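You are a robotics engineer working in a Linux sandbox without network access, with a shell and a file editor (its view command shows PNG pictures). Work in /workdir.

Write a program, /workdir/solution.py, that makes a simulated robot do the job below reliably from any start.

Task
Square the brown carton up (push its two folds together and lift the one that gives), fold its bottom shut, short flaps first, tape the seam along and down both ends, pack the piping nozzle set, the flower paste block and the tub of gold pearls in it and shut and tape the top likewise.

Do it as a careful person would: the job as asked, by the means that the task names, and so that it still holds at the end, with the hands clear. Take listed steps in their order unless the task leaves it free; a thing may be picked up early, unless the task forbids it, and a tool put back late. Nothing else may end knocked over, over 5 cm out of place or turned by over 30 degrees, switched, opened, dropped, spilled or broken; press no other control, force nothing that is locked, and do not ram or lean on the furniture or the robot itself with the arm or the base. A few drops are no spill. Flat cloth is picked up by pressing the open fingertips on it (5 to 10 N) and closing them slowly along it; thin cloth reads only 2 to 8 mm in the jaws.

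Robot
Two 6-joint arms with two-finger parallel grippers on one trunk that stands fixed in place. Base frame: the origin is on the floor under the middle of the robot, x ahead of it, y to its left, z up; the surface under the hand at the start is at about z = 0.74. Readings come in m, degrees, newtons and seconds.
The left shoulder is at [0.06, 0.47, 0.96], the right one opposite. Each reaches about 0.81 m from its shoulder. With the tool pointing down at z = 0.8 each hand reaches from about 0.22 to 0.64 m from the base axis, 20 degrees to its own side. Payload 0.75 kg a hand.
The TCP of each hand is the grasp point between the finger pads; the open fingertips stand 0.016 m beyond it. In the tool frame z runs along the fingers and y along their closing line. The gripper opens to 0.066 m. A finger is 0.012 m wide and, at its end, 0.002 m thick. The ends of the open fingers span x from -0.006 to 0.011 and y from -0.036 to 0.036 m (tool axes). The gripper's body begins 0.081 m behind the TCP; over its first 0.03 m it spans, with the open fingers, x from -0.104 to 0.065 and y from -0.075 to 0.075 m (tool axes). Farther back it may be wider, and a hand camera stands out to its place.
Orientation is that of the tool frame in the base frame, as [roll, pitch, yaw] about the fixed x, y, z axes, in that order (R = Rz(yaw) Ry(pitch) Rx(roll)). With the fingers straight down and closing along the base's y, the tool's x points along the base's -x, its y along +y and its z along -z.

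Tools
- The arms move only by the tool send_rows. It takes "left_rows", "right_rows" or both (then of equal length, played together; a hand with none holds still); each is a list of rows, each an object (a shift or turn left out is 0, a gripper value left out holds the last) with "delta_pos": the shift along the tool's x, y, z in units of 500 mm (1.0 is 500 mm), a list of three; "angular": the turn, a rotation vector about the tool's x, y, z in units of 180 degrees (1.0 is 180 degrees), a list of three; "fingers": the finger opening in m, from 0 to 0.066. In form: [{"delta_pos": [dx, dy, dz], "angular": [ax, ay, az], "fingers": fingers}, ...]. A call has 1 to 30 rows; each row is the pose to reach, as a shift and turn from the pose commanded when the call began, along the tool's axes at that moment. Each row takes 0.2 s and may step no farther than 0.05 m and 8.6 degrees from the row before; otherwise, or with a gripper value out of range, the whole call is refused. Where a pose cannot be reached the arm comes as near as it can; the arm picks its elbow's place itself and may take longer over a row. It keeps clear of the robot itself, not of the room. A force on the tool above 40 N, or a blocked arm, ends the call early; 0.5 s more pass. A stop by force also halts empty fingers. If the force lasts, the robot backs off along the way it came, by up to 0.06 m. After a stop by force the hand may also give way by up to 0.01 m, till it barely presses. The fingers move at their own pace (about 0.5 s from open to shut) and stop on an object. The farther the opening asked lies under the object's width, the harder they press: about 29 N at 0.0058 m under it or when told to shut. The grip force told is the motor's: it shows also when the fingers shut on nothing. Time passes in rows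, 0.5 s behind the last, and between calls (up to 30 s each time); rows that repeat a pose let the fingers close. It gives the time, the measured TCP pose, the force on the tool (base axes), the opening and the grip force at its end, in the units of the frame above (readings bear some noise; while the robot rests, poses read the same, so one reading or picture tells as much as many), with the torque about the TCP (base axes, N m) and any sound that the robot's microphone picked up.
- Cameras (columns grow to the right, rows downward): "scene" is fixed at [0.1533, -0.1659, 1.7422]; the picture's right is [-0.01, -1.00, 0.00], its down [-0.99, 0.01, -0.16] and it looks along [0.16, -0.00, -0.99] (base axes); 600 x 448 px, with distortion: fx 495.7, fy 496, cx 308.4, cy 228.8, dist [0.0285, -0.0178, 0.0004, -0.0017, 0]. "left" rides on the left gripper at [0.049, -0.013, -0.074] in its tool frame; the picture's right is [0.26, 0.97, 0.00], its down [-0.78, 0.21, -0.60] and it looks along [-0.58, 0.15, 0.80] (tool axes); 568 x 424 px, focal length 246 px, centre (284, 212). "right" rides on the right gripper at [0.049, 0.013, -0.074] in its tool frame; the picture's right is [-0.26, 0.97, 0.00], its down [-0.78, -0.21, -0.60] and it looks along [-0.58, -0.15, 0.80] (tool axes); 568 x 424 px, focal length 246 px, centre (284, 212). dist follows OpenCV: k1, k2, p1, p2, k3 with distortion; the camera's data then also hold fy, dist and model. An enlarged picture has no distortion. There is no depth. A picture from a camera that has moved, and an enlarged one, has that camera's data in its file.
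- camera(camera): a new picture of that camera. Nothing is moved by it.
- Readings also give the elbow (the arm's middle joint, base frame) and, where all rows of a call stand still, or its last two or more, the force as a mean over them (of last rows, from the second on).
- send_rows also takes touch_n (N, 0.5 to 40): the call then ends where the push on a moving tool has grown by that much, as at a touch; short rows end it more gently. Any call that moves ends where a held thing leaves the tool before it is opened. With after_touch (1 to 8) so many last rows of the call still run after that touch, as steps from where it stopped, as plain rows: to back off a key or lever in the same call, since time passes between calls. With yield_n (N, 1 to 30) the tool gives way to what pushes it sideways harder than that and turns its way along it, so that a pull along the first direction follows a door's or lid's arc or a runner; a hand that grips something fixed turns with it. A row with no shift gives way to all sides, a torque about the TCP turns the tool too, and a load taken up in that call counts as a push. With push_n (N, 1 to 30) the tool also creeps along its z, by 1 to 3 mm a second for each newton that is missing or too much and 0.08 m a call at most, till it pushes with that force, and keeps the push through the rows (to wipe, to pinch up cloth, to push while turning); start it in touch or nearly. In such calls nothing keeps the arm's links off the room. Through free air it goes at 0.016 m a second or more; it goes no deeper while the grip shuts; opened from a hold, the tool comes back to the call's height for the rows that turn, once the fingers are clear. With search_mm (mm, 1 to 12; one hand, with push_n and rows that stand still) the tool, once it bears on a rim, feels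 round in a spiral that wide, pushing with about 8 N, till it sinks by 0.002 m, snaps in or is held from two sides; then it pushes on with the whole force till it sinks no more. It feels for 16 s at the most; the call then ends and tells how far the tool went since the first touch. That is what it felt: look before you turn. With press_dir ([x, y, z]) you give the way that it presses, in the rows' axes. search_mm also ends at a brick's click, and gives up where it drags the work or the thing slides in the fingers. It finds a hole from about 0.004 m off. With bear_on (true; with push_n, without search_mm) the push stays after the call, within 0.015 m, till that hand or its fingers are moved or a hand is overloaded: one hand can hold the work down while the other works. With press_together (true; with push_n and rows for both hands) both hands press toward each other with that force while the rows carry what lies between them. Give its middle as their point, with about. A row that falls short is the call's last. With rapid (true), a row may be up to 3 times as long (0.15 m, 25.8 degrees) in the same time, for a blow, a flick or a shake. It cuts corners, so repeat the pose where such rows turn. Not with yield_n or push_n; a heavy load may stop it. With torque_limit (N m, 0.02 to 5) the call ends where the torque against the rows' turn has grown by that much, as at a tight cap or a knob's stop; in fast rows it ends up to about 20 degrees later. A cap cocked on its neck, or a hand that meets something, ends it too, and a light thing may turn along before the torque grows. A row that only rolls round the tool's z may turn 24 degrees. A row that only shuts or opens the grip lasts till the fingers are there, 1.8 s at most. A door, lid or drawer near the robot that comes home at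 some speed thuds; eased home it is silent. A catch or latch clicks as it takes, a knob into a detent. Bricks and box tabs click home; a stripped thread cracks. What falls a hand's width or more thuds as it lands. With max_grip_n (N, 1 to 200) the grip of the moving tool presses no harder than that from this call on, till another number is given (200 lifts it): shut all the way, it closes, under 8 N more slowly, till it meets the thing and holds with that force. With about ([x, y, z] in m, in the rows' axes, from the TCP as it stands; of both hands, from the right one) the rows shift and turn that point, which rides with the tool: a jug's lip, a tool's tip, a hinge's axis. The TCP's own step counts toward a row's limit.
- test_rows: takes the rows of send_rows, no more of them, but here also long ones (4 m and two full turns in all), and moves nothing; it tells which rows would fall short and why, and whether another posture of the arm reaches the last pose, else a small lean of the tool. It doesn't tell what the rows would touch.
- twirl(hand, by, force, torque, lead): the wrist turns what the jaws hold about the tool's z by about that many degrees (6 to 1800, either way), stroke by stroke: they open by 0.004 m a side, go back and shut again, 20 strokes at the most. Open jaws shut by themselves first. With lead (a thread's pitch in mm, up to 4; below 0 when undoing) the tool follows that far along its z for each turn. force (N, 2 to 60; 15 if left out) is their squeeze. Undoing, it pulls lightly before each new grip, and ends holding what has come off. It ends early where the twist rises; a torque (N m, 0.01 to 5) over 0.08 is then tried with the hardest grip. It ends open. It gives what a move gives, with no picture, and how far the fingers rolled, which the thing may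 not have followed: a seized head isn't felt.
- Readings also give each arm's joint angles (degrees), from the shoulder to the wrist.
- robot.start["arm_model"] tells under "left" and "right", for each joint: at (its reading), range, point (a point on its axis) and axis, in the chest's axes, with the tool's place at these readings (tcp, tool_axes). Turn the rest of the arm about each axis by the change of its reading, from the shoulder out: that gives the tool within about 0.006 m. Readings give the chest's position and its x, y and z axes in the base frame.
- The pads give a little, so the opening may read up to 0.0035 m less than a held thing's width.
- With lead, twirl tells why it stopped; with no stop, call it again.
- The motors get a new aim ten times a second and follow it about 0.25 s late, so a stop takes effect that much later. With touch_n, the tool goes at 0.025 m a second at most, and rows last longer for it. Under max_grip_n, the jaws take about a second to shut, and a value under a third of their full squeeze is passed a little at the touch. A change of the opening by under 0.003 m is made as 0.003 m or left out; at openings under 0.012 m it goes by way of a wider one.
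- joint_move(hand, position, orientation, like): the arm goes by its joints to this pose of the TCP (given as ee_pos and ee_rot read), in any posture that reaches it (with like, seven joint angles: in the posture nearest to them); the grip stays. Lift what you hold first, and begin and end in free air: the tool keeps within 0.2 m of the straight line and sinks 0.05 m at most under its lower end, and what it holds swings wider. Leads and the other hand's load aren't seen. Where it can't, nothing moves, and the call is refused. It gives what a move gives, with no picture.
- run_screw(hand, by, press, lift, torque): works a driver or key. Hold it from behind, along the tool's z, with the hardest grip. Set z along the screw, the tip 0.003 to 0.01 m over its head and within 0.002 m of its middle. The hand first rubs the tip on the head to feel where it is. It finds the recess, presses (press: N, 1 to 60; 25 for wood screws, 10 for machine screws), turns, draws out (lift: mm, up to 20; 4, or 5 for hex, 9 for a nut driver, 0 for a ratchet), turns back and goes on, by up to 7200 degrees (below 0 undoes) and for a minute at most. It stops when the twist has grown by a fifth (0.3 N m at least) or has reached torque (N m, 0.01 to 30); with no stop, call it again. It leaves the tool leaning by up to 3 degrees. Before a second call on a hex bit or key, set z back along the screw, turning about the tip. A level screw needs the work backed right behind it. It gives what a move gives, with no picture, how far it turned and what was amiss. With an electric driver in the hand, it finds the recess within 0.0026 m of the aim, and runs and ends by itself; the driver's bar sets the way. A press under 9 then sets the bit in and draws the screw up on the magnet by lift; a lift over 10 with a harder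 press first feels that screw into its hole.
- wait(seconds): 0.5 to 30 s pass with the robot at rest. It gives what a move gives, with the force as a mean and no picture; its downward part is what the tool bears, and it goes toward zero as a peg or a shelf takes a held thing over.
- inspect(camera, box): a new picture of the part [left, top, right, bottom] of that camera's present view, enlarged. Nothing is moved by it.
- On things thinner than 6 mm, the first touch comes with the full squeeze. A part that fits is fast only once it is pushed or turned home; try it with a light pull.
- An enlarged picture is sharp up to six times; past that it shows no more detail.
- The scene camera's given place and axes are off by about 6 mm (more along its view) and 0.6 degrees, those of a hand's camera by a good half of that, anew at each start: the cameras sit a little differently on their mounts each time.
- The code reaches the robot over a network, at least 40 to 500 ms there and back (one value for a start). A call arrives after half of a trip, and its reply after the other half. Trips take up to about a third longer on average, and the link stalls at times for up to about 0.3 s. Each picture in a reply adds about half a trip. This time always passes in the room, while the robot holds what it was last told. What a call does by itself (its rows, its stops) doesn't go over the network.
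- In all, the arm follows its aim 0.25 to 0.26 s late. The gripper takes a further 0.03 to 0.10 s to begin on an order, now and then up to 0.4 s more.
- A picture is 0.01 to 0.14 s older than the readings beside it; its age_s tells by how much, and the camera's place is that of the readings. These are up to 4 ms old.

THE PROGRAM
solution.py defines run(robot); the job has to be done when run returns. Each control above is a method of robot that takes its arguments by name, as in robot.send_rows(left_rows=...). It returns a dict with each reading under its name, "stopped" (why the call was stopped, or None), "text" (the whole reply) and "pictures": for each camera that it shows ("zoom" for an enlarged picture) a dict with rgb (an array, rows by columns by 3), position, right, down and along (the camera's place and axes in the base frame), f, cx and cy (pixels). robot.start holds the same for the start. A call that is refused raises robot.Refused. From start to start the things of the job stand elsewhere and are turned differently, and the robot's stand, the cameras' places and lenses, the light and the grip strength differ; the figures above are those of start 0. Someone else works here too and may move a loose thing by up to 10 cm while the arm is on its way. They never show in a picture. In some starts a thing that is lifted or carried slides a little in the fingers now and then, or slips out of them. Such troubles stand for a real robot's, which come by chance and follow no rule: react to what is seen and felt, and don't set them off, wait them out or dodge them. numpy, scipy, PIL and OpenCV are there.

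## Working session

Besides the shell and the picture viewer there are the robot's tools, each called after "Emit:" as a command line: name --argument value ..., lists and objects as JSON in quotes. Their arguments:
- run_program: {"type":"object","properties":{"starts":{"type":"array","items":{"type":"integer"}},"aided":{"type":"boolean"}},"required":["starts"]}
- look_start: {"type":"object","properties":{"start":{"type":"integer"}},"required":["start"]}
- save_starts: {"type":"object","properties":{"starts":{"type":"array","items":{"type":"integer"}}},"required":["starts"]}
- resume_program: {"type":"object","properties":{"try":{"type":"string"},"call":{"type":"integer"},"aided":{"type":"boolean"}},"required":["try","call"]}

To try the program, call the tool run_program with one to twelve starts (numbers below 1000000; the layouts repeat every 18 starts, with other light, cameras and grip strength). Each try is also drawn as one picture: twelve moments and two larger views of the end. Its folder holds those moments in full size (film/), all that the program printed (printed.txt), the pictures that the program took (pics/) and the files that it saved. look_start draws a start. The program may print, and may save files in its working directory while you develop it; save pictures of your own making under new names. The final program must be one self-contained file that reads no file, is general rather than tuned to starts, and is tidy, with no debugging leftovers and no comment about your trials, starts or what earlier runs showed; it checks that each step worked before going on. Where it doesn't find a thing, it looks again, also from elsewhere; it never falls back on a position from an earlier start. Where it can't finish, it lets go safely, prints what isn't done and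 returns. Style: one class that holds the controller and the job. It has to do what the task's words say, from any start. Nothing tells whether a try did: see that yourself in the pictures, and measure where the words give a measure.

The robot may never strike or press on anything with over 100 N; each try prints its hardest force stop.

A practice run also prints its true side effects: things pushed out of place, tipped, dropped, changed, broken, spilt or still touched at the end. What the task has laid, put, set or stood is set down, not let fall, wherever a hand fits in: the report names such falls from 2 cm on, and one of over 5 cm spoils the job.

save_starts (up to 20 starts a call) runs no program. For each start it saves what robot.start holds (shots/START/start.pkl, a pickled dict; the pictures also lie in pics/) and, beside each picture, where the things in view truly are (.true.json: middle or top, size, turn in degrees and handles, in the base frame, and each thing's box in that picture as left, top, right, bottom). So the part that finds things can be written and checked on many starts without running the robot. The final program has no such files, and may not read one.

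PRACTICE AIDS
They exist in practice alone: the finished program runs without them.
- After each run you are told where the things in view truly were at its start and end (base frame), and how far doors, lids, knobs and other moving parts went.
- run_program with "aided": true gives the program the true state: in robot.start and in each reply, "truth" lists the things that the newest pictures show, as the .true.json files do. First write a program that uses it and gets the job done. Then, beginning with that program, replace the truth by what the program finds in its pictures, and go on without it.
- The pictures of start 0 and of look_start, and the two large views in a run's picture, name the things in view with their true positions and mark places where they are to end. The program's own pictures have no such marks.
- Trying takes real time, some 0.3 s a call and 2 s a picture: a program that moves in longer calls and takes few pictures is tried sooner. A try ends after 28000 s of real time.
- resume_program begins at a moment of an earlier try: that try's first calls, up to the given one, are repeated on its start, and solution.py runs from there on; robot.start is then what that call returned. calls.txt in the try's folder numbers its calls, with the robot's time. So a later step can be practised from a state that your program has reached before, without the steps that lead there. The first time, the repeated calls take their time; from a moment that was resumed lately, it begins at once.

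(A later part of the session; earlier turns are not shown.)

```bash
cd /workdir && ls && ls src x tools && wc -l src/* && cat src/a_geom.py src/b_things.py
```

```text
exp
out
pics
runs
shots
solution.py
src
start0
tools
x
src:
a_geom.py
b_things.py
b_vision.py
b_w_calib.py
c_ctrl.py

tools:
base0.py
body.py
dev.py
dev2.py
dry.py
dry2.py
env.py
env2.py
kin.py
last.sh
lg.py
mk.py
mk2.py
mont.py
st.py
vis.py

x:
cal1.py
cal1b.py
f1.py
  145 src/a_geom.py
   47 src/b_things.py
  170 src/b_vision.py
   45 src/b_w_calib.py
  145 src/c_ctrl.py
  552 total
"""Square up a flat carton, tape its bottom, pack three things into it and tape its top."""
from collections import namedtuple

import cv2
import numpy as np
from scipy.optimize import least_squares
from scipy.spatial.transform import Rotation

X, Y, Z = np.eye(3)
ZERO = np.zeros(3)
HANDS = ("left", "right")
SIDE = {"left": 1, "right": -1}
TABLE = 0.74


# ---------------------------------------------------------------- geometry

def vec(*values):
    return np.array(values, float)


def unit(a):
    return np.asarray(a, float) / np.linalg.norm(a)


def level(a):
    """The horizontal part of a vector."""
    return a * vec(1, 1, 0)


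def sind(degrees):
    return np.sin(np.radians(degrees))


def cosd(degrees):
    return np.cos(np.radians(degrees))


def tand(degrees):
    return np.tan(np.radians(degrees))


def heading(degrees):
    return vec(cosd(degrees), sind(degrees), 0)


def bearing(a):
    return np.degrees(np.arctan2(a[1], a[0]))


def wrap(degrees, period=360):
    return (degrees + period / 2) % period - period / 2


def spin(axis, degrees):
    return Rotation.from_rotvec(np.radians(degrees) * unit(axis)).as_matrix()


def turn_between(a, b):
    """Rotation vector, in the axes of a, that turns orientation a into b."""
    return Rotation.from_matrix(a.T @ b).as_rotvec()


def axes(z, x):
    """The orientation with this z axis and its x axis as near to x as can be."""
    z = unit(z)
    x = unit(x - z * (x @ z))
    return np.column_stack([x, np.cross(z, x), z])


# ---------------------------------------------------------------- the arms

UPPER_ARM, ELBOW_OFFSET, FOREARM, HAND = 0.30594, np.radians(11.31), 0.3, 0.1997
STIFFNESS = vec(70, 265, 227, 40, 37, 8)                # N m / rad
FRICTION = np.radians([0.18, 0.8, 0.5, 0.6, 0.2, 0.2])  # how far a joint trails its command
SAG = np.radians([0, 0.45, 0.07, 0, 0, 0])              # how far it hangs beyond it
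TIP = vec(0.0025, 0, 0.016)                             # the fingertips, in tool axes
OPEN = 0.066

# A wanted state of a hand: TCP, orientation, opening, the force it exerts and where (tool axes).
Goal = namedtuple("Goal", "p R fingers force at", defaults=(None, ZERO, TIP))


def tip_goal(point, R, fingers=None, force=ZERO):
    """The goal that puts the middle of the fingertips at this point."""
    return Goal(point - R @ TIP, R, fingers, force)


def shifted(goal, by):
    return goal._replace(p=goal.p + by)


def about_y(a):
    return np.array([[np.cos(a), 0, np.sin(a)], [0, 1, 0], [-np.sin(a), 0, np.cos(a)]])


def about_z(a):
    return np.array([[np.cos(a), -np.sin(a), 0], [np.sin(a), np.cos(a), 0], [0, 0, 1]])


def shoulder(hand):
    return vec(0.06, 0.47 * SIDE[hand], 0.96)


def forward(hand, q):
    """TCP, orientation, and a point on and the axis of each joint."""
    m, base = -SIDE[hand], shoulder(hand)
    waist = about_z(m * q[0])
    elbow = base + waist @ about_y(q[1] + ELBOW_OFFSET)[:, 2] * UPPER_ARM
    fore = waist @ about_y(q[1] + q[2])
    wrist = elbow + fore[:, 2] * FOREARM
    rolled = fore @ about_z(m * q[3])
    bent = rolled @ about_y(q[4])
    R = bent @ about_z(m * q[5])
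    points = np.array([base, base, elbow, wrist, wrist, wrist])
    joint_axes = np.array([m * Z, waist[:, 1], waist[:, 1], m * fore[:, 2], rolled[:, 1], m * bent[:, 2]])
    return wrist + R[:, 2] * HAND, R, points, joint_axes


def jacobian(hand, q):
    p, _, points, joint_axes = forward(hand, q)
    return np.vstack([np.cross(joint_axes, p - points).T, joint_axes.T])


def stretch(hand, p, R):
    """Distance from shoulder to wrist at this pose."""
    return np.linalg.norm(p - R[:, 2] * HAND - shoulder(hand))


def inverse(hand, p, R, near=None):
    """Joint angles for a pose: those nearest to `near`, else those with the wrist bent down."""
    m, w = -SIDE[hand], p - R[:, 2] * HAND - shoulder(hand)
    d = min(np.linalg.norm(w), UPPER_ARM + FOREARM - 0.002)
    waist, slope = m * np.arctan2(w[1], w[0]), np.arctan2(np.hypot(w[0], w[1]), w[2])
    upper = slope - np.arccos((UPPER_ARM ** 2 + d * d - FOREARM ** 2) / (2 * UPPER_ARM * d)) - ELBOW_OFFSET
    fore = slope + np.arccos((FOREARM ** 2 + d * d - UPPER_ARM ** 2) / (2 * FOREARM * d))
    M = (about_z(m * waist) @ about_y(fore)).T @ R
    both = [vec(waist, upper, fore - upper, m * np.arctan2(s * M[1, 2], s * M[0, 2]),
                s * np.arccos(np.clip(M[2, 2], -1, 1)), m * np.arctan2(s * M[2, 1], -s * M[2, 0])) for s in (1, -1)]
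    if near is None:
        return both[0]
    for q in both:
        q[[3, 5]] += 2 * np.pi * np.round((near - q)[[3, 5]] / (2 * np.pi))
    return min(both, key=lambda q: np.abs(q - near).sum())


# ---------------------------------------------------------------- the things

HALF_LENGTH, HALF_WIDTH, CARD = 0.105, 0.075, 0.0035    # the carton, inside
SHORT_HINGE, LONG_HINGE, FLAP = 0.047, 0.051, 0.075     # hinges above its middle, length of the flaps
SLOT = 0.002                                            # a flap is shorter than its wall at each side
ON_FLAPS, ON_BOTTOM = TABLE + 0.126, TABLE + 0.0545     # height of its middle


class Carton(namedtuple("Carton", "centre u")):
    """A standing carton; u runs along its seam towards the left, v across it away from the robot."""

    @property
    def v(self):
        return np.cross(self.u, Z)

    def at(self, along, across, up):
        return self.centre + along * self.u + across * self.v + up * Z


def carton_blocks(shear=90.0, bottom=(0, 0, 0, 0), top=(0, 0, 0, 0)):
    """Walls and flaps (front, left, back, right; flaps in degrees from open) in the carton's own axes:
    x along the front wall to the left, y from it to the back wall, z from bottom to top."""
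    slant = vec(-cosd(shear), sind(shear), 0)
    corner, blocks = -HALF_LENGTH * X - HALF_WIDTH * slant, []
    for i, (way, length, hinge) in enumerate([(X, 2 * HALF_LENGTH, LONG_HINGE), (slant, 2 * HALF_WIDTH, SHORT_HINGE),
                                              (-X, 2 * HALF_LENGTH, LONG_HINGE), (-slant, 2 * HALF_WIDTH, SHORT_HINGE)]):
        out = np.cross(way, Z)
        blocks.append(block(corner - hinge * Z, length * way, 2 * hinge * Z, CARD * out))
        for end, angle in ((-Z, bottom[i]), (Z, top[i])):
            blocks.append(block(corner + hinge * end + SLOT * way, (length - 2 * SLOT) * way,
                                FLAP * (end * cosd(angle) - out * sind(angle)), CARD * (out * cosd(angle) + end * sind(angle))))
        corner = corner + length * way
    return blocks


def lying_shape(x):
    """The carton on its front wall; x: that wall's middle (x, y), the bearing of its length, the shear."""
    u = heading(x[2])
    R = np.column_stack([u, Z, np.cross(u, Z)])
    middle = vec(x[0], x[1], TABLE + CARD) + R @ vec(-cosd(x[3]), sind(x[3]), 0) * HALF_WIDTH
    return [b @ R.T + middle for b in carton_blocks(x[3])]


def flat_shape(x):
    return lying_shape(np.r_[x[:3], 2.0])
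```

```bash
cd /workdir && cat src/b_vision.py src/b_w_calib.py
```

```text
# ---------------------------------------------------------------- pictures

# A picture with its camera: place, axes (right, down, along as columns) and lens.
View = namedtuple("View", "rgb p R f centre dist")


def view_of(picture):
    return View(np.asarray(picture["rgb"]), vec(*picture["position"]),
                np.column_stack([picture[k] for k in ("right", "down", "along")]).astype(float),
                vec(picture["f"], picture.get("fy") or picture["f"]), vec(picture["cx"], picture["cy"]),
                vec(*(picture.get("dist") or np.zeros(5))))


def project(view, points):
    """Pixels (column, row) of points in the base frame."""
    local = (np.asarray(points) - view.p) @ view.R
    depth = np.maximum(local[..., 2], 0.01)
    x, y = local[..., 0] / depth, local[..., 1] / depth
    k1, k2, p1, p2, k3 = view.dist
    r = np.minimum(x * x + y * y, 2.5)
    gain = 1 + r * (k1 + r * (k2 + r * k3))
    bent = np.stack([x * gain + 2 * p1 * x * y + p2 * (r + 2 * x * x), y * gain + p1 * (r + 2 * y * y) + 2 * p2 * x * y], -1)
    return bent * view.f + view.centre - 0.5


def sample(image, pixels):
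    """Image values at pixels (n, m, 2); nan outside the picture."""
    pixels = np.asarray(pixels, np.float32)
    return cv2.remap(image, pixels[..., 0], pixels[..., 1], cv2.INTER_LINEAR,
                     borderMode=cv2.BORDER_CONSTANT, borderValue=(np.nan,) * 4)


def silhouette(view, solids, grow=1):
    """Mask of convex solids, each given by its corners."""
    mask = np.zeros((view.rgb.shape[0] * grow, view.rgb.shape[1] * grow), np.uint8)
    for corners in solids:
        pixels = np.clip((project(view, corners) + 0.5) * grow - 0.5, -9000, 9000)
        cv2.fillConvexPoly(mask, cv2.convexHull(np.round(pixels * 8).astype(np.int32)), 1, shift=3)
    return mask


CUBE = np.array([[i, j, k] for i in (0, 1) for j in (0, 1) for k in (0, 1)], float)
CUBE_EDGES = [(i, j) for i in range(8) for j in range(i) if np.abs(CUBE[i] - CUBE[j]).sum() == 1]


def block(corner, a, b, c):
    """The eight corners of a block with these three edges."""
    return corner + CUBE @ np.array([a, b, c])


def outline(view, blocks, spacing=0.008):
    """Points on the blocks' joint outline: each as weights of the corners, and the outward normal in the picture."""
    corners = np.vstack(blocks)
    weights, ends = [], []
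    for n, solid in enumerate(blocks):
        for i, j in CUBE_EDGES:
            count = int(np.linalg.norm(solid[i] - solid[j]) / spacing)
            for t in (np.arange(count) + 0.5) / max(count, 1):
                row = np.zeros(len(corners))
                row[[8 * n + i, 8 * n + j]] = 1 - t, t
                weights.append(row)
                ends.append(unit(solid[j] - solid[i]))
    weights = np.array(weights)
    points = weights @ corners
    pixels = project(view, points)
    along = project(view, points + 0.001 * np.array(ends)) - pixels
    normals = along[:, ::-1] * [1, -1] / (np.linalg.norm(along, axis=1, keepdims=True) + 1e-9)
    mask = silhouette(view, blocks, 3).astype(np.float32)
    reach = np.array([-4, -0.8, 0.8, 4])[None, :, None]
    inside = sample(mask, (pixels[:, None] + reach * normals[:, None] + 0.5) * 3 - 0.5)
    outward = inside[:, :2].mean(1) - inside[:, 2:].mean(1)
    keep = np.abs(np.nan_to_num(outward)) > 0.85
    return weights[keep], normals[keep] * np.sign(outward[keep])[:, None]


def tints(view):
    """Lightness, warmth (red against blue) and greenness of each pixel."""
    rgb = cv2.GaussianBlur(view.rgb.astype(np.float32), (0, 0), 0.7) + 3
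    return rgb.mean(2), np.log(rgb[..., 0] / rgb[..., 2]), np.log(rgb[..., 1] ** 2 / (rgb[..., 0] * rgb[..., 2]))


def card_map(view, expected):
    """+1 where the picture shows brown card, -1 where it shows the grey table, 0 for anything else."""
    light, warm, green = tints(view)
    lit = light > 0.35 * np.percentile(light, 75)
    near = cv2.dilate(expected, np.ones((81, 81), np.uint8)) > 0
    grey = np.percentile(warm[lit & near], 15) if (lit & near).any() else 0
    seed = (expected > 0) & lit & (warm > grey + 0.15)
    if seed.sum() < 50:
        return np.zeros_like(light)
    card = np.median(warm[seed])
    score = np.clip((warm - (card + grey) / 2) / (0.35 * (card - grey)), -1, 1)
    other = (warm > card + 1.3 * (card - grey)) | (np.abs(green - np.median(green[seed])) > 0.25)
    return np.where(lit & ~other, score, 0).astype(np.float32)


def find_edges(score, pixels, normals, reach, window=4):
    """How far along each normal the card really ends; nan where no clear edge is seen."""
    steps = np.arange(-reach - window, reach + window + 0.25, 0.5)
    profile = np.nan_to_num(sample(score, pixels[:, None] + steps[None, :, None] * normals[:, None]))
    total = np.c_[np.zeros(len(profile)), np.cumsum(profile, 1)]
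    n = 2 * window
    inner, outer = (total[:, n:-n] - total[:, :-2 * n]) / n, (total[:, 2 * n:] - total[:, n:-n]) / n
    places = steps[n - 1:-n] + 0.25
    best = np.argmax(inner - outer - 0.2 * np.abs(places) / reach, 1)
    rows = np.arange(len(best))
    a, b = inner[rows, best], outer[rows, best]
    return np.where((a > 0.5) & (b < -0.4), places[best] + (a + b) * window / 2 * 0.5, np.nan)


def fit_outline(view, shape, guess, spread, reaches):
    """Fits the parameters of shape(parameters), a list of blocks, to the edge of the card in the picture.
    Returns them, the matched edge points, and the share of the outline that was confirmed."""
    x = np.array(guess, float)
    score = card_map(view, silhouette(view, shape(x)))
    for reach in reaches:
        blocks = shape(x)
        weights, normals = outline(view, blocks)
        pixels = project(view, weights @ np.vstack(blocks))
        off = find_edges(score, pixels, normals, reach) if len(pixels) else np.zeros(0)
        found = np.isfinite(off)
        if found.sum() < 12:
            return x, None, 0.0
        match = weights[found], pixels[found] + off[found, None] * normals[found], normals[found]
        x = least_squares(lambda x: np.r_[edge_errors(view, shape(x), match), (x - guess) / spread], x,
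                          loss="soft_l1", f_scale=max(0.4, reach / 8), x_scale=spread, max_nfev=12).x
    return x, match, np.sum(np.abs(edge_errors(view, shape(x), match)) < 1.5) / len(pixels)


def edge_errors(view, blocks, match):
    weights, targets, normals = match
    return ((project(view, weights @ np.vstack(blocks)) - targets) * normals).sum(1)


GRID = 0.004
GROUND = np.stack(np.meshgrid(np.arange(0.06, 0.98, GRID), np.arange(-0.84, 0.66, GRID), [0.0], indexing="ij"), -1)[:, :, 0]


def from_above(view, image, height):
    """An image laid out on the level at this height: rows along x, columns along y; nan where unseen."""
    points = GROUND + height * Z
    ahead = (points - view.p) @ view.R[:, 2] > 0.03
    return np.where(ahead, sample(image, project(view, points)), np.nan)


def colours(view):
    """Lightness, warmth and greenness of each pixel, against those of the grey table."""
    light, warm, green = tints(view)
    light = light / np.percentile(light, 75)
    lit = light > 0.35
    plain = lit & (np.hypot(warm - np.percentile(warm[lit], 35), green - np.median(green[lit])) < 0.12)
    return light, np.where(light > 0.15, warm - np.median(warm[plain]), 0), np.where(light > 0.15, green - np.median(green[plain]), 0)


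def best_rectangle(view, height, length, width, turns):
    """Where a brown rectangle of this size lies on that level: its middle and the direction of its length."""
    light, warm, green = colours(view)
    card = (warm > 0.17) & (warm < 0.95) & (np.abs(green) < 0.2)
    score = np.nan_to_num(from_above(view, np.where(light > 0.35, 2.0 * card - 1, 0).astype(np.float32), height))
    offsets = np.stack(np.meshgrid(*[np.arange(-62, 63) * GRID] * 2, [0.0], indexing="ij"), -1)[:, :, 0]
    results = []
    for turn in turns:
        beyond = np.maximum(np.abs(offsets @ heading(turn)) - length / 2, np.abs(offsets @ heading(turn + 90)) - width / 2)
        template = np.where(beyond < 0, 1, np.where(beyond < 0.02, -1, 0)).astype(np.float32)
        response = cv2.filter2D(score.astype(np.float32), -1, template, borderType=cv2.BORDER_CONSTANT)
        results.append((response.max(), turn, GROUND[np.unravel_index(response.argmax(), response.shape)]))
    _, turn, middle = max(results, key=lambda r: r[0])
    return middle, turn


# ---------------------------------------------------------------- calibration

JOINT_SPREAD = np.radians([1.0, 0.6, 0.6, 2.5, 2.5, 3.5])
MOUNT_SPREAD = vec(0.0025, 0.0025, 0.0025, 0.004, 0.004, 0.004)
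SCENE_SPREAD = vec(0.005, 0.005, 0.010, 0.007, 0.007, 0.007)

# Views for the calibration: which way the tool tilts, by how much, and its roll.
SURVEY = [(-30, 65, 150), (30, 25, -30), (60, 45, 150), (-90, 25, -30)]


def true_view(view, camera, q, errors):
    """A view with its camera where it truly is; q: the joint readings of the arm that carries it."""
    if camera == "scene":
        return view._replace(p=view.p + errors[:3], R=Rotation.from_rotvec(errors[3:]).as_matrix() @ view.R)
    (p0, R0), (p, R) = forward(camera, q)[:2], forward(camera, q + errors[:6])[:2]
    return view._replace(p=p + R @ (R0.T @ (view.p - p0) + errors[6:9]),
                         R=R @ Rotation.from_rotvec(errors[9:]).as_matrix() @ R0.T @ view.R)


def solve_errors(shots, flat):
    """Finds the offsets of the joints and cameras from pictures (view, camera, joints) of the flat carton.
    Returns them, the carton's place, and for each picture the share of the outline that agrees."""
    spread = np.r_[0.02, 0.02, 3, SCENE_SPREAD, JOINT_SPREAD, MOUNT_SPREAD, JOINT_SPREAD, MOUNT_SPREAD]
    guess = np.r_[flat[:3], np.zeros(30)]
    parts = {"scene": slice(3, 9), "left": slice(9, 21), "right": slice(21, 33)}
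    x = guess

    def errors_of(x, matches):
        blocks = flat_shape(x)
        return [edge_errors(true_view(*shot, x[parts[shot[1]]]), blocks, m[1]) if m[2] > 0.2 else np.zeros(0)
                for shot, m in zip(shots, matches)]

    for slack, reaches in ((1.0, (45, 25, 10, 4, 2)), (0.3, (15, 5, 2)), (0.05, (3, 2))):
        matches, blocks = [], flat_shape(x)
        for shot in shots:
            view = true_view(*shot, x[parts[shot[1]]])
            matches.append(fit_outline(
                view, lambda d: [(b - view.p) @ Rotation.from_rotvec(d[3:]).as_matrix() + view.p + d[:3] for b in blocks],
                np.zeros(6), slack * vec(0.02, 0.02, 0.02, 0.1, 0.1, 0.1), reaches))
        x = least_squares(lambda x: np.r_[0.4 * np.concatenate(errors_of(x, matches)), 0.4 * (x - guess) / spread], x,
                          loss="cauchy" if slack < 1 else "soft_l1", f_scale=0.5, x_scale=spread, max_nfev=25).x
    shares = [m[2] * np.mean(np.abs(e) < 1.5) if len(e) else 0.0 for m, e in zip(matches, errors_of(x, matches))]
    return {camera: x[part] for camera, part in parts.items()}, x[:3], shares
```

```bash
cd /workdir && cat src/c_ctrl.py tools/dev2.py tools/mk2.py
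```

```text
class Setback(Exception):
    """A step did not come out as it should."""


class CartonJob:
    def __init__(self, robot):
        self.robot = robot
        self.now = robot.start
        self.sent = {h: self.pose(h) for h in HANDS}        # the pose last commanded
        self.want = {h: Goal(*self.pose(h)) for h in HANDS}  # the state last aimed at
        self.model = {h: self.joints(h) for h in HANDS}     # its joint angles
        self.drag = {h: np.zeros(6) for h in HANDS}         # which way each joint last moved
        self.trim = {h: np.zeros(6) for h in HANDS}
        self.load = {h: (0.0, ZERO) for h in HANDS}         # weight carried and its centre (tool axes)
        self.friction = {h: FRICTION for h in HANDS}
        self.slack = set()                                  # hands whose push a stop has undone

    # ------------------------------------------------------------ controller

    def call(self, name, **arguments):
        reply = getattr(self.robot, name)(**arguments)
        if "left_ee_pos" in reply:
            self.now = reply
        return reply

    def pose(self, hand):
        return vec(*self.now[hand + "_ee_pos"]), Rotation.from_euler("xyz", self.now[hand + "_ee_rot"], degrees=True).as_matrix()

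    def joints(self, hand):
        return np.radians(np.delete(self.now[hand + "_joint angles"], 2))

    def opening(self, hand):
        return self.now[hand + "_opening"]

    def command(self, hand, goal, q, drag):
        """The pose to ask for so that the soft arm comes to rest at the goal and exerts its force."""
        weight, centre = self.load[hand]
        wrench = np.r_[goal.force + weight * Z, np.cross(goal.R @ goal.at, goal.force) + np.cross(goal.R @ centre, weight * Z)]
        give = jacobian(hand, q).T @ wrench / STIFFNESS
        return forward(hand, q + give + self.friction[hand] * drag - SAG + self.trim[hand])[:2]

    def plan(self, paths, step, turn, by_joints):
        """Cuts the hands' paths into rows of equal number: (leg, {hand: (goal, joints)})."""
        here = {h: (self.want[h], self.model[h]) for h in paths}
        rows = []
        for leg in range(max(map(len, paths.values()))):
            ends = {h: path[min(leg, len(path) - 1)] for h, path in paths.items()}
            ways, count = {}, 1
            for h, end in ends.items():
                start, q = here[h]
                ways[h] = (start, q, turn_between(start.R, end.R), inverse(h, end.p, end.R))
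                count = max(count, np.linalg.norm(end.p - start.p) / step, np.degrees(np.linalg.norm(ways[h][2])) / turn,
                            np.linalg.norm(end.force - start.force) / 2.5,
                            np.degrees(np.abs(ways[h][3] - q).max()) / turn if by_joints else 0)
            count = int(np.ceil(count - 1e-6))
            for k in np.arange(1, count + 1) / count:
                for h, end in ends.items():
                    start, q0, rotation, q1 = ways[h]
                    if by_joints:
                        q = q0 + (q1 - q0) * k
                        p, R = forward(h, q)[:2]
                    else:
                        p, R = start.p + (end.p - start.p) * k, start.R @ Rotation.from_rotvec(rotation * k).as_matrix()
                        q = inverse(h, p, R, here[h][1])
                    here[h] = (end._replace(p=p, R=R, force=start.force + (end.force - start.force) * k), q)
                rows.append((leg, dict(here)))
        return rows

    def play(self, rows, options):
        """Sends planned rows. Returns the leg on which the robot stopped and why, or None."""
        hands, last, queue = list(rows[0][1]), dict(self.sent), []
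        for leg, row in rows:
            aims = {}
            for h, (goal, q) in row.items():
                self.drag[h] = np.clip(self.drag[h] + (q - self.model[h]) / 0.004, -1, 1)
                self.want[h], self.model[h] = goal, q
                aims[h] = self.command(h, goal, q, self.drag[h])
            turns = {h: turn_between(last[h][1], aims[h][1]) for h in hands}
            parts = int(max(max(np.linalg.norm(aims[h][0] - last[h][0]) / 0.0495,
                                np.degrees(np.linalg.norm(turns[h])) / 8.5) for h in hands)) + 1
            for k in np.arange(1, parts + 1) / parts:
                queue.append((leg, {h: (last[h][0] + (aims[h][0] - last[h][0]) * k,
                                        last[h][1] @ Rotation.from_rotvec(turns[h] * k).as_matrix(),
                                        row[h][0].fingers) for h in hands}))
            last.update(aims)
        self.slack -= set(hands)
        for first in range(0, len(queue), 30):
            batch, arguments = queue[first:first + 30], dict(options)
            for h in hands:
                p0, R0 = self.sent[h]
                arguments[h + "_rows"] = [
                    {"delta_pos": (R0.T @ (p - p0) / 0.5).tolist(), "angular": (turn_between(R0, R) / np.pi).tolist(),
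                     **({} if fingers is None else {"fingers": float(fingers)})} for p, R, fingers in (r[h] for _, r in batch)]
                self.sent[h] = batch[-1][1][h][:2]
            why = self.call("send_rows", **arguments)["stopped"]
            if why:
                leg = min(batch, key=lambda r: sum(np.linalg.norm(r[1][h][0] - self.pose(h)[0]) for h in hands))[0]
                self.take_stop(hands)
                return leg, why
        return None

    def take_stop(self, moving):
        """After a stop the robot holds both hands where they are."""
        for h in HANDS:
            self.sent[h] = self.pose(h)
            if h in moving:
                self.want[h], self.model[h] = Goal(*self.pose(h)), self.joints(h)
            else:
                self.slack.add(h)

    def move(self, left=None, right=None, step=0.03, turn=7.5, rest=0, by_joints=False, **options):
        """Leads one or both hands through goals. Returns why it was stopped, or None."""
        paths = {h: [g] if isinstance(g, Goal) else list(g) for h, g in zip(HANDS, (left, right)) if g is not None}
        for _ in range(4):
            paths.update({h: [self.want[h]._replace(fingers=None)] for h in self.slack if h not in paths})
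            rows = self.plan(paths, step, turn, by_joints)
            stop = self.play(rows + rows[-1:] * rest, options)
            if stop is None:
                return None
            leg, why = stop
            if "left the tool" not in why or any(self.load[h][0] for h in paths):
                break
            paths = {h: path[min(leg, len(path) - 1):] for h, path in paths.items()}
        return why

    def go(self, left=None, right=None, **how):
        """A move that must not be stopped."""
        why = self.move(left, right, **how)
        if why:
            raise Setback(why)

    def grip(self, hand, fingers, **options):
        self.move(**{hand: self.want[hand]._replace(fingers=fingers)}, rest=3, **options)
        return self.opening(hand)

    def settle(self, *hands):
        """Takes out what is left of the error of hands that stand in free air."""
        off = [h for h in hands if np.linalg.norm(self.pose(h)[0] - self.want[h].p) > 0.003]
        for h in off:
            self.trim[h] = np.clip(self.trim[h] + self.model[h] - self.joints(h), -0.03, 0.03)
            self.model[h] = self.joints(h)
        if off:
            self.move(**{h: self.want[h] for h in off}, rest=1)


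import pickle, sys
np.set_printoptions(precision=4,suppress=True,linewidth=220)
def mm(a): return np.round(np.asarray(a)*1e3).astype(int)
class Dev(CartonJob):
    def __init__(s,robot,state=None):
        s.truth={}; s.seen=[]; s.n=0; s.log=[]; s.dry=robot.__class__.__name__=='F'
        super().__init__(robot)
        if state and 'cmd' in state:
            s.sent=dict(state['cmd']); s.n=state['n']; s.truth=state['truth']
        elif state: s.__dict__.update({k:v for k,v in state.items() if k not in('dry',)}); s.want={h:Goal(*g) for h,g in s.want.items()}; s.revive()
        s.eat(robot.start)
    def revive(s):
        for k,v in list(s.__dict__.items()):
            if isinstance(v,dict) and '__nt' in v: s.__dict__[k]=globals()[v['__nt']](*v['v'])
    def eat(s,r):
        for t in r.get('truth',[]) or []: s.truth[t['name'].replace('brown carton ','')]=t
        if r.get('pictures'): s.seen=[t['name'].replace('brown carton ','') for t in r.get('truth',[]) or []]
    def call(s,name,**kw):
        r=super().call(name,**kw); s.n+=1; s.eat(r)
        if 'left_ee_pos' in r and name not in('camera','inspect'):
            s.log.append((s.n,name,dict(s.sent),{k:v for k,v in r.items() if k not in('pictures','text','truth')},{h:tuple(g) for h,g in s.want.items()},{h:d.copy() for h,d in s.drag.items()}))
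            extra=[l for l in r['text'].split('\n') if l and not l.startswith(('stops so far','stopped','clock','left_','right_','chest','left joints allow','right joints allow'))]
            if extra: print('  !!',s.n,str(extra)[:150])
            if r['stopped']: print('  STOP',s.n,r['stopped'][:100])
        elif name in('camera','inspect'): s.log.append((s.n,name,kw,r.get('truth'),{k:v for k,v in s.now.items() if k not in('pictures','text','truth')}))
        return r
    def mark(s,name):
        d={k:({'__nt':type(v).__name__,'v':tuple(v)} if hasattr(v,'_fields') else v) for k,v in s.__dict__.items() if k not in('robot','now','log')}; d['want']={h:tuple(g) for h,g in s.want.items()}
        pickle.dump(d,open(f'state_{name}.pkl','wb')); print('MARK',name,s.n,'t%.0f'%s.now['clock']); s.dump()
    def dump(s): pickle.dump(s.log,open('log.pkl','wb'))
    def rep(s,*hs):
        for h in hs:
            p,R=s.pose(h); g=s.want[h]
            print(f"{s.n} {h[0].upper()} p{mm(p)} e{mm(p-g.p)} a{np.round(np.degrees(R@turn_between(g.R,R)))} F{np.round(s.now[h+'_contact_force']).astype(int)} o{s.opening(h)*1e3:.1f} q{np.round(np.degrees(s.joints(h))).astype(int)}")
    def pic(s,cam='scene',box=None):
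        if box is None: return s.call('camera',camera=cam)['pictures'][cam]
        return s.call('inspect',camera=cam,box=[int(b) for b in box])['pictures']['zoom']
    def zoom(s,p,half=0.2):
        if not hasattr(s,'cam0'): s.cam0={k:v for k,v in (s.robot.start.get('pictures',{}).get('scene') or s.pic()).items() if k!='rgb'}
        c=s.cam0; d=np.array(p)-c['position']; z=d@c['along']; u=c['f']*(d@c['right'])/z+c['cx']; v=c['f']*(d@c['down'])/z+c['cy']; w=c['f']*half/z
        return s.pic('scene',[max(0,u-w*4/3),max(0,v-w),min(599,u+w*4/3),min(447,v+w)])
    def tr(s,items=False):
        o=[]
        for k in s.seen:
            t=s.truth[k]
            if 'now' in t and (abs(t['now'])<0.5 or k in('back wall','right wall') and 'left wall' in s.seen): continue
            if 'now' in t: o.append(''.join(w[0] for w in k.split()).upper().rstrip('F')+f"={t['now']:.0f}" if 'flap' in k else f"{k[0].upper()}W={t['now']:.0f}")
            elif k in('brown carton','red tape gun') or items and k in ITEMN: o.append(f"{k[-3:]}{mm(t['centre'])}y{t['yaw']:.0f}t{t['tilt']:.0f}")
        print('   T',' '.join(sorted(o)))
    def boxf(s):
        T={k:s.truth[k] for k in s.seen}
        a=-unit(sum(vec(*T[k]['axis']) for k in T if k.endswith('wall')))
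        u=unit(sum(g*vec(*T[k]['axis']) for k,g in(('front bottom flap',1),('back bottom flap',-1),('front top flap',-1),('back top flap',1)) if k in T))
        u=unit(u-a*(u@a)); w=np.cross(a,u)
        th=T['left wall']['now'] if 'left wall' in T else T['right wall']['now'] if 'right wall' in T else 180-T['back wall']['now']
        return vec(*T['brown carton']['centre'])+0.00175*w+0.075*(-cosd(th)*u+sind(th)*w),u,a,w,th
    def tbox(s,guess):
        s.pic(); s.tr()
        if s.dry: return guess
        C,u=s.boxf()[:2]; u=unit(level(u)); return Carton(C,u*np.sign(u@guess.u))
ITEMN=('piping nozzle set','flower paste block','tub of gold pearls')
def U(g): return heading(g+90)
import sys,base64,glob
# mk2.py exp.py [state.pkl]
src=''.join(open(f).read() for f in sorted(glob.glob('/workdir/src/[a-y]_*.py')))+open('/workdir/tools/dev2.py').read()
st='None'
if len(sys.argv)>2: st='pickle.loads(__import__("base64").b64decode(%r))'%base64.b64encode(open(sys.argv[2],'rb').read())
src+='\nSTATE='+st+'\n'+open(sys.argv[1]).read()
open('/workdir/solution.py','w').write(src)
```

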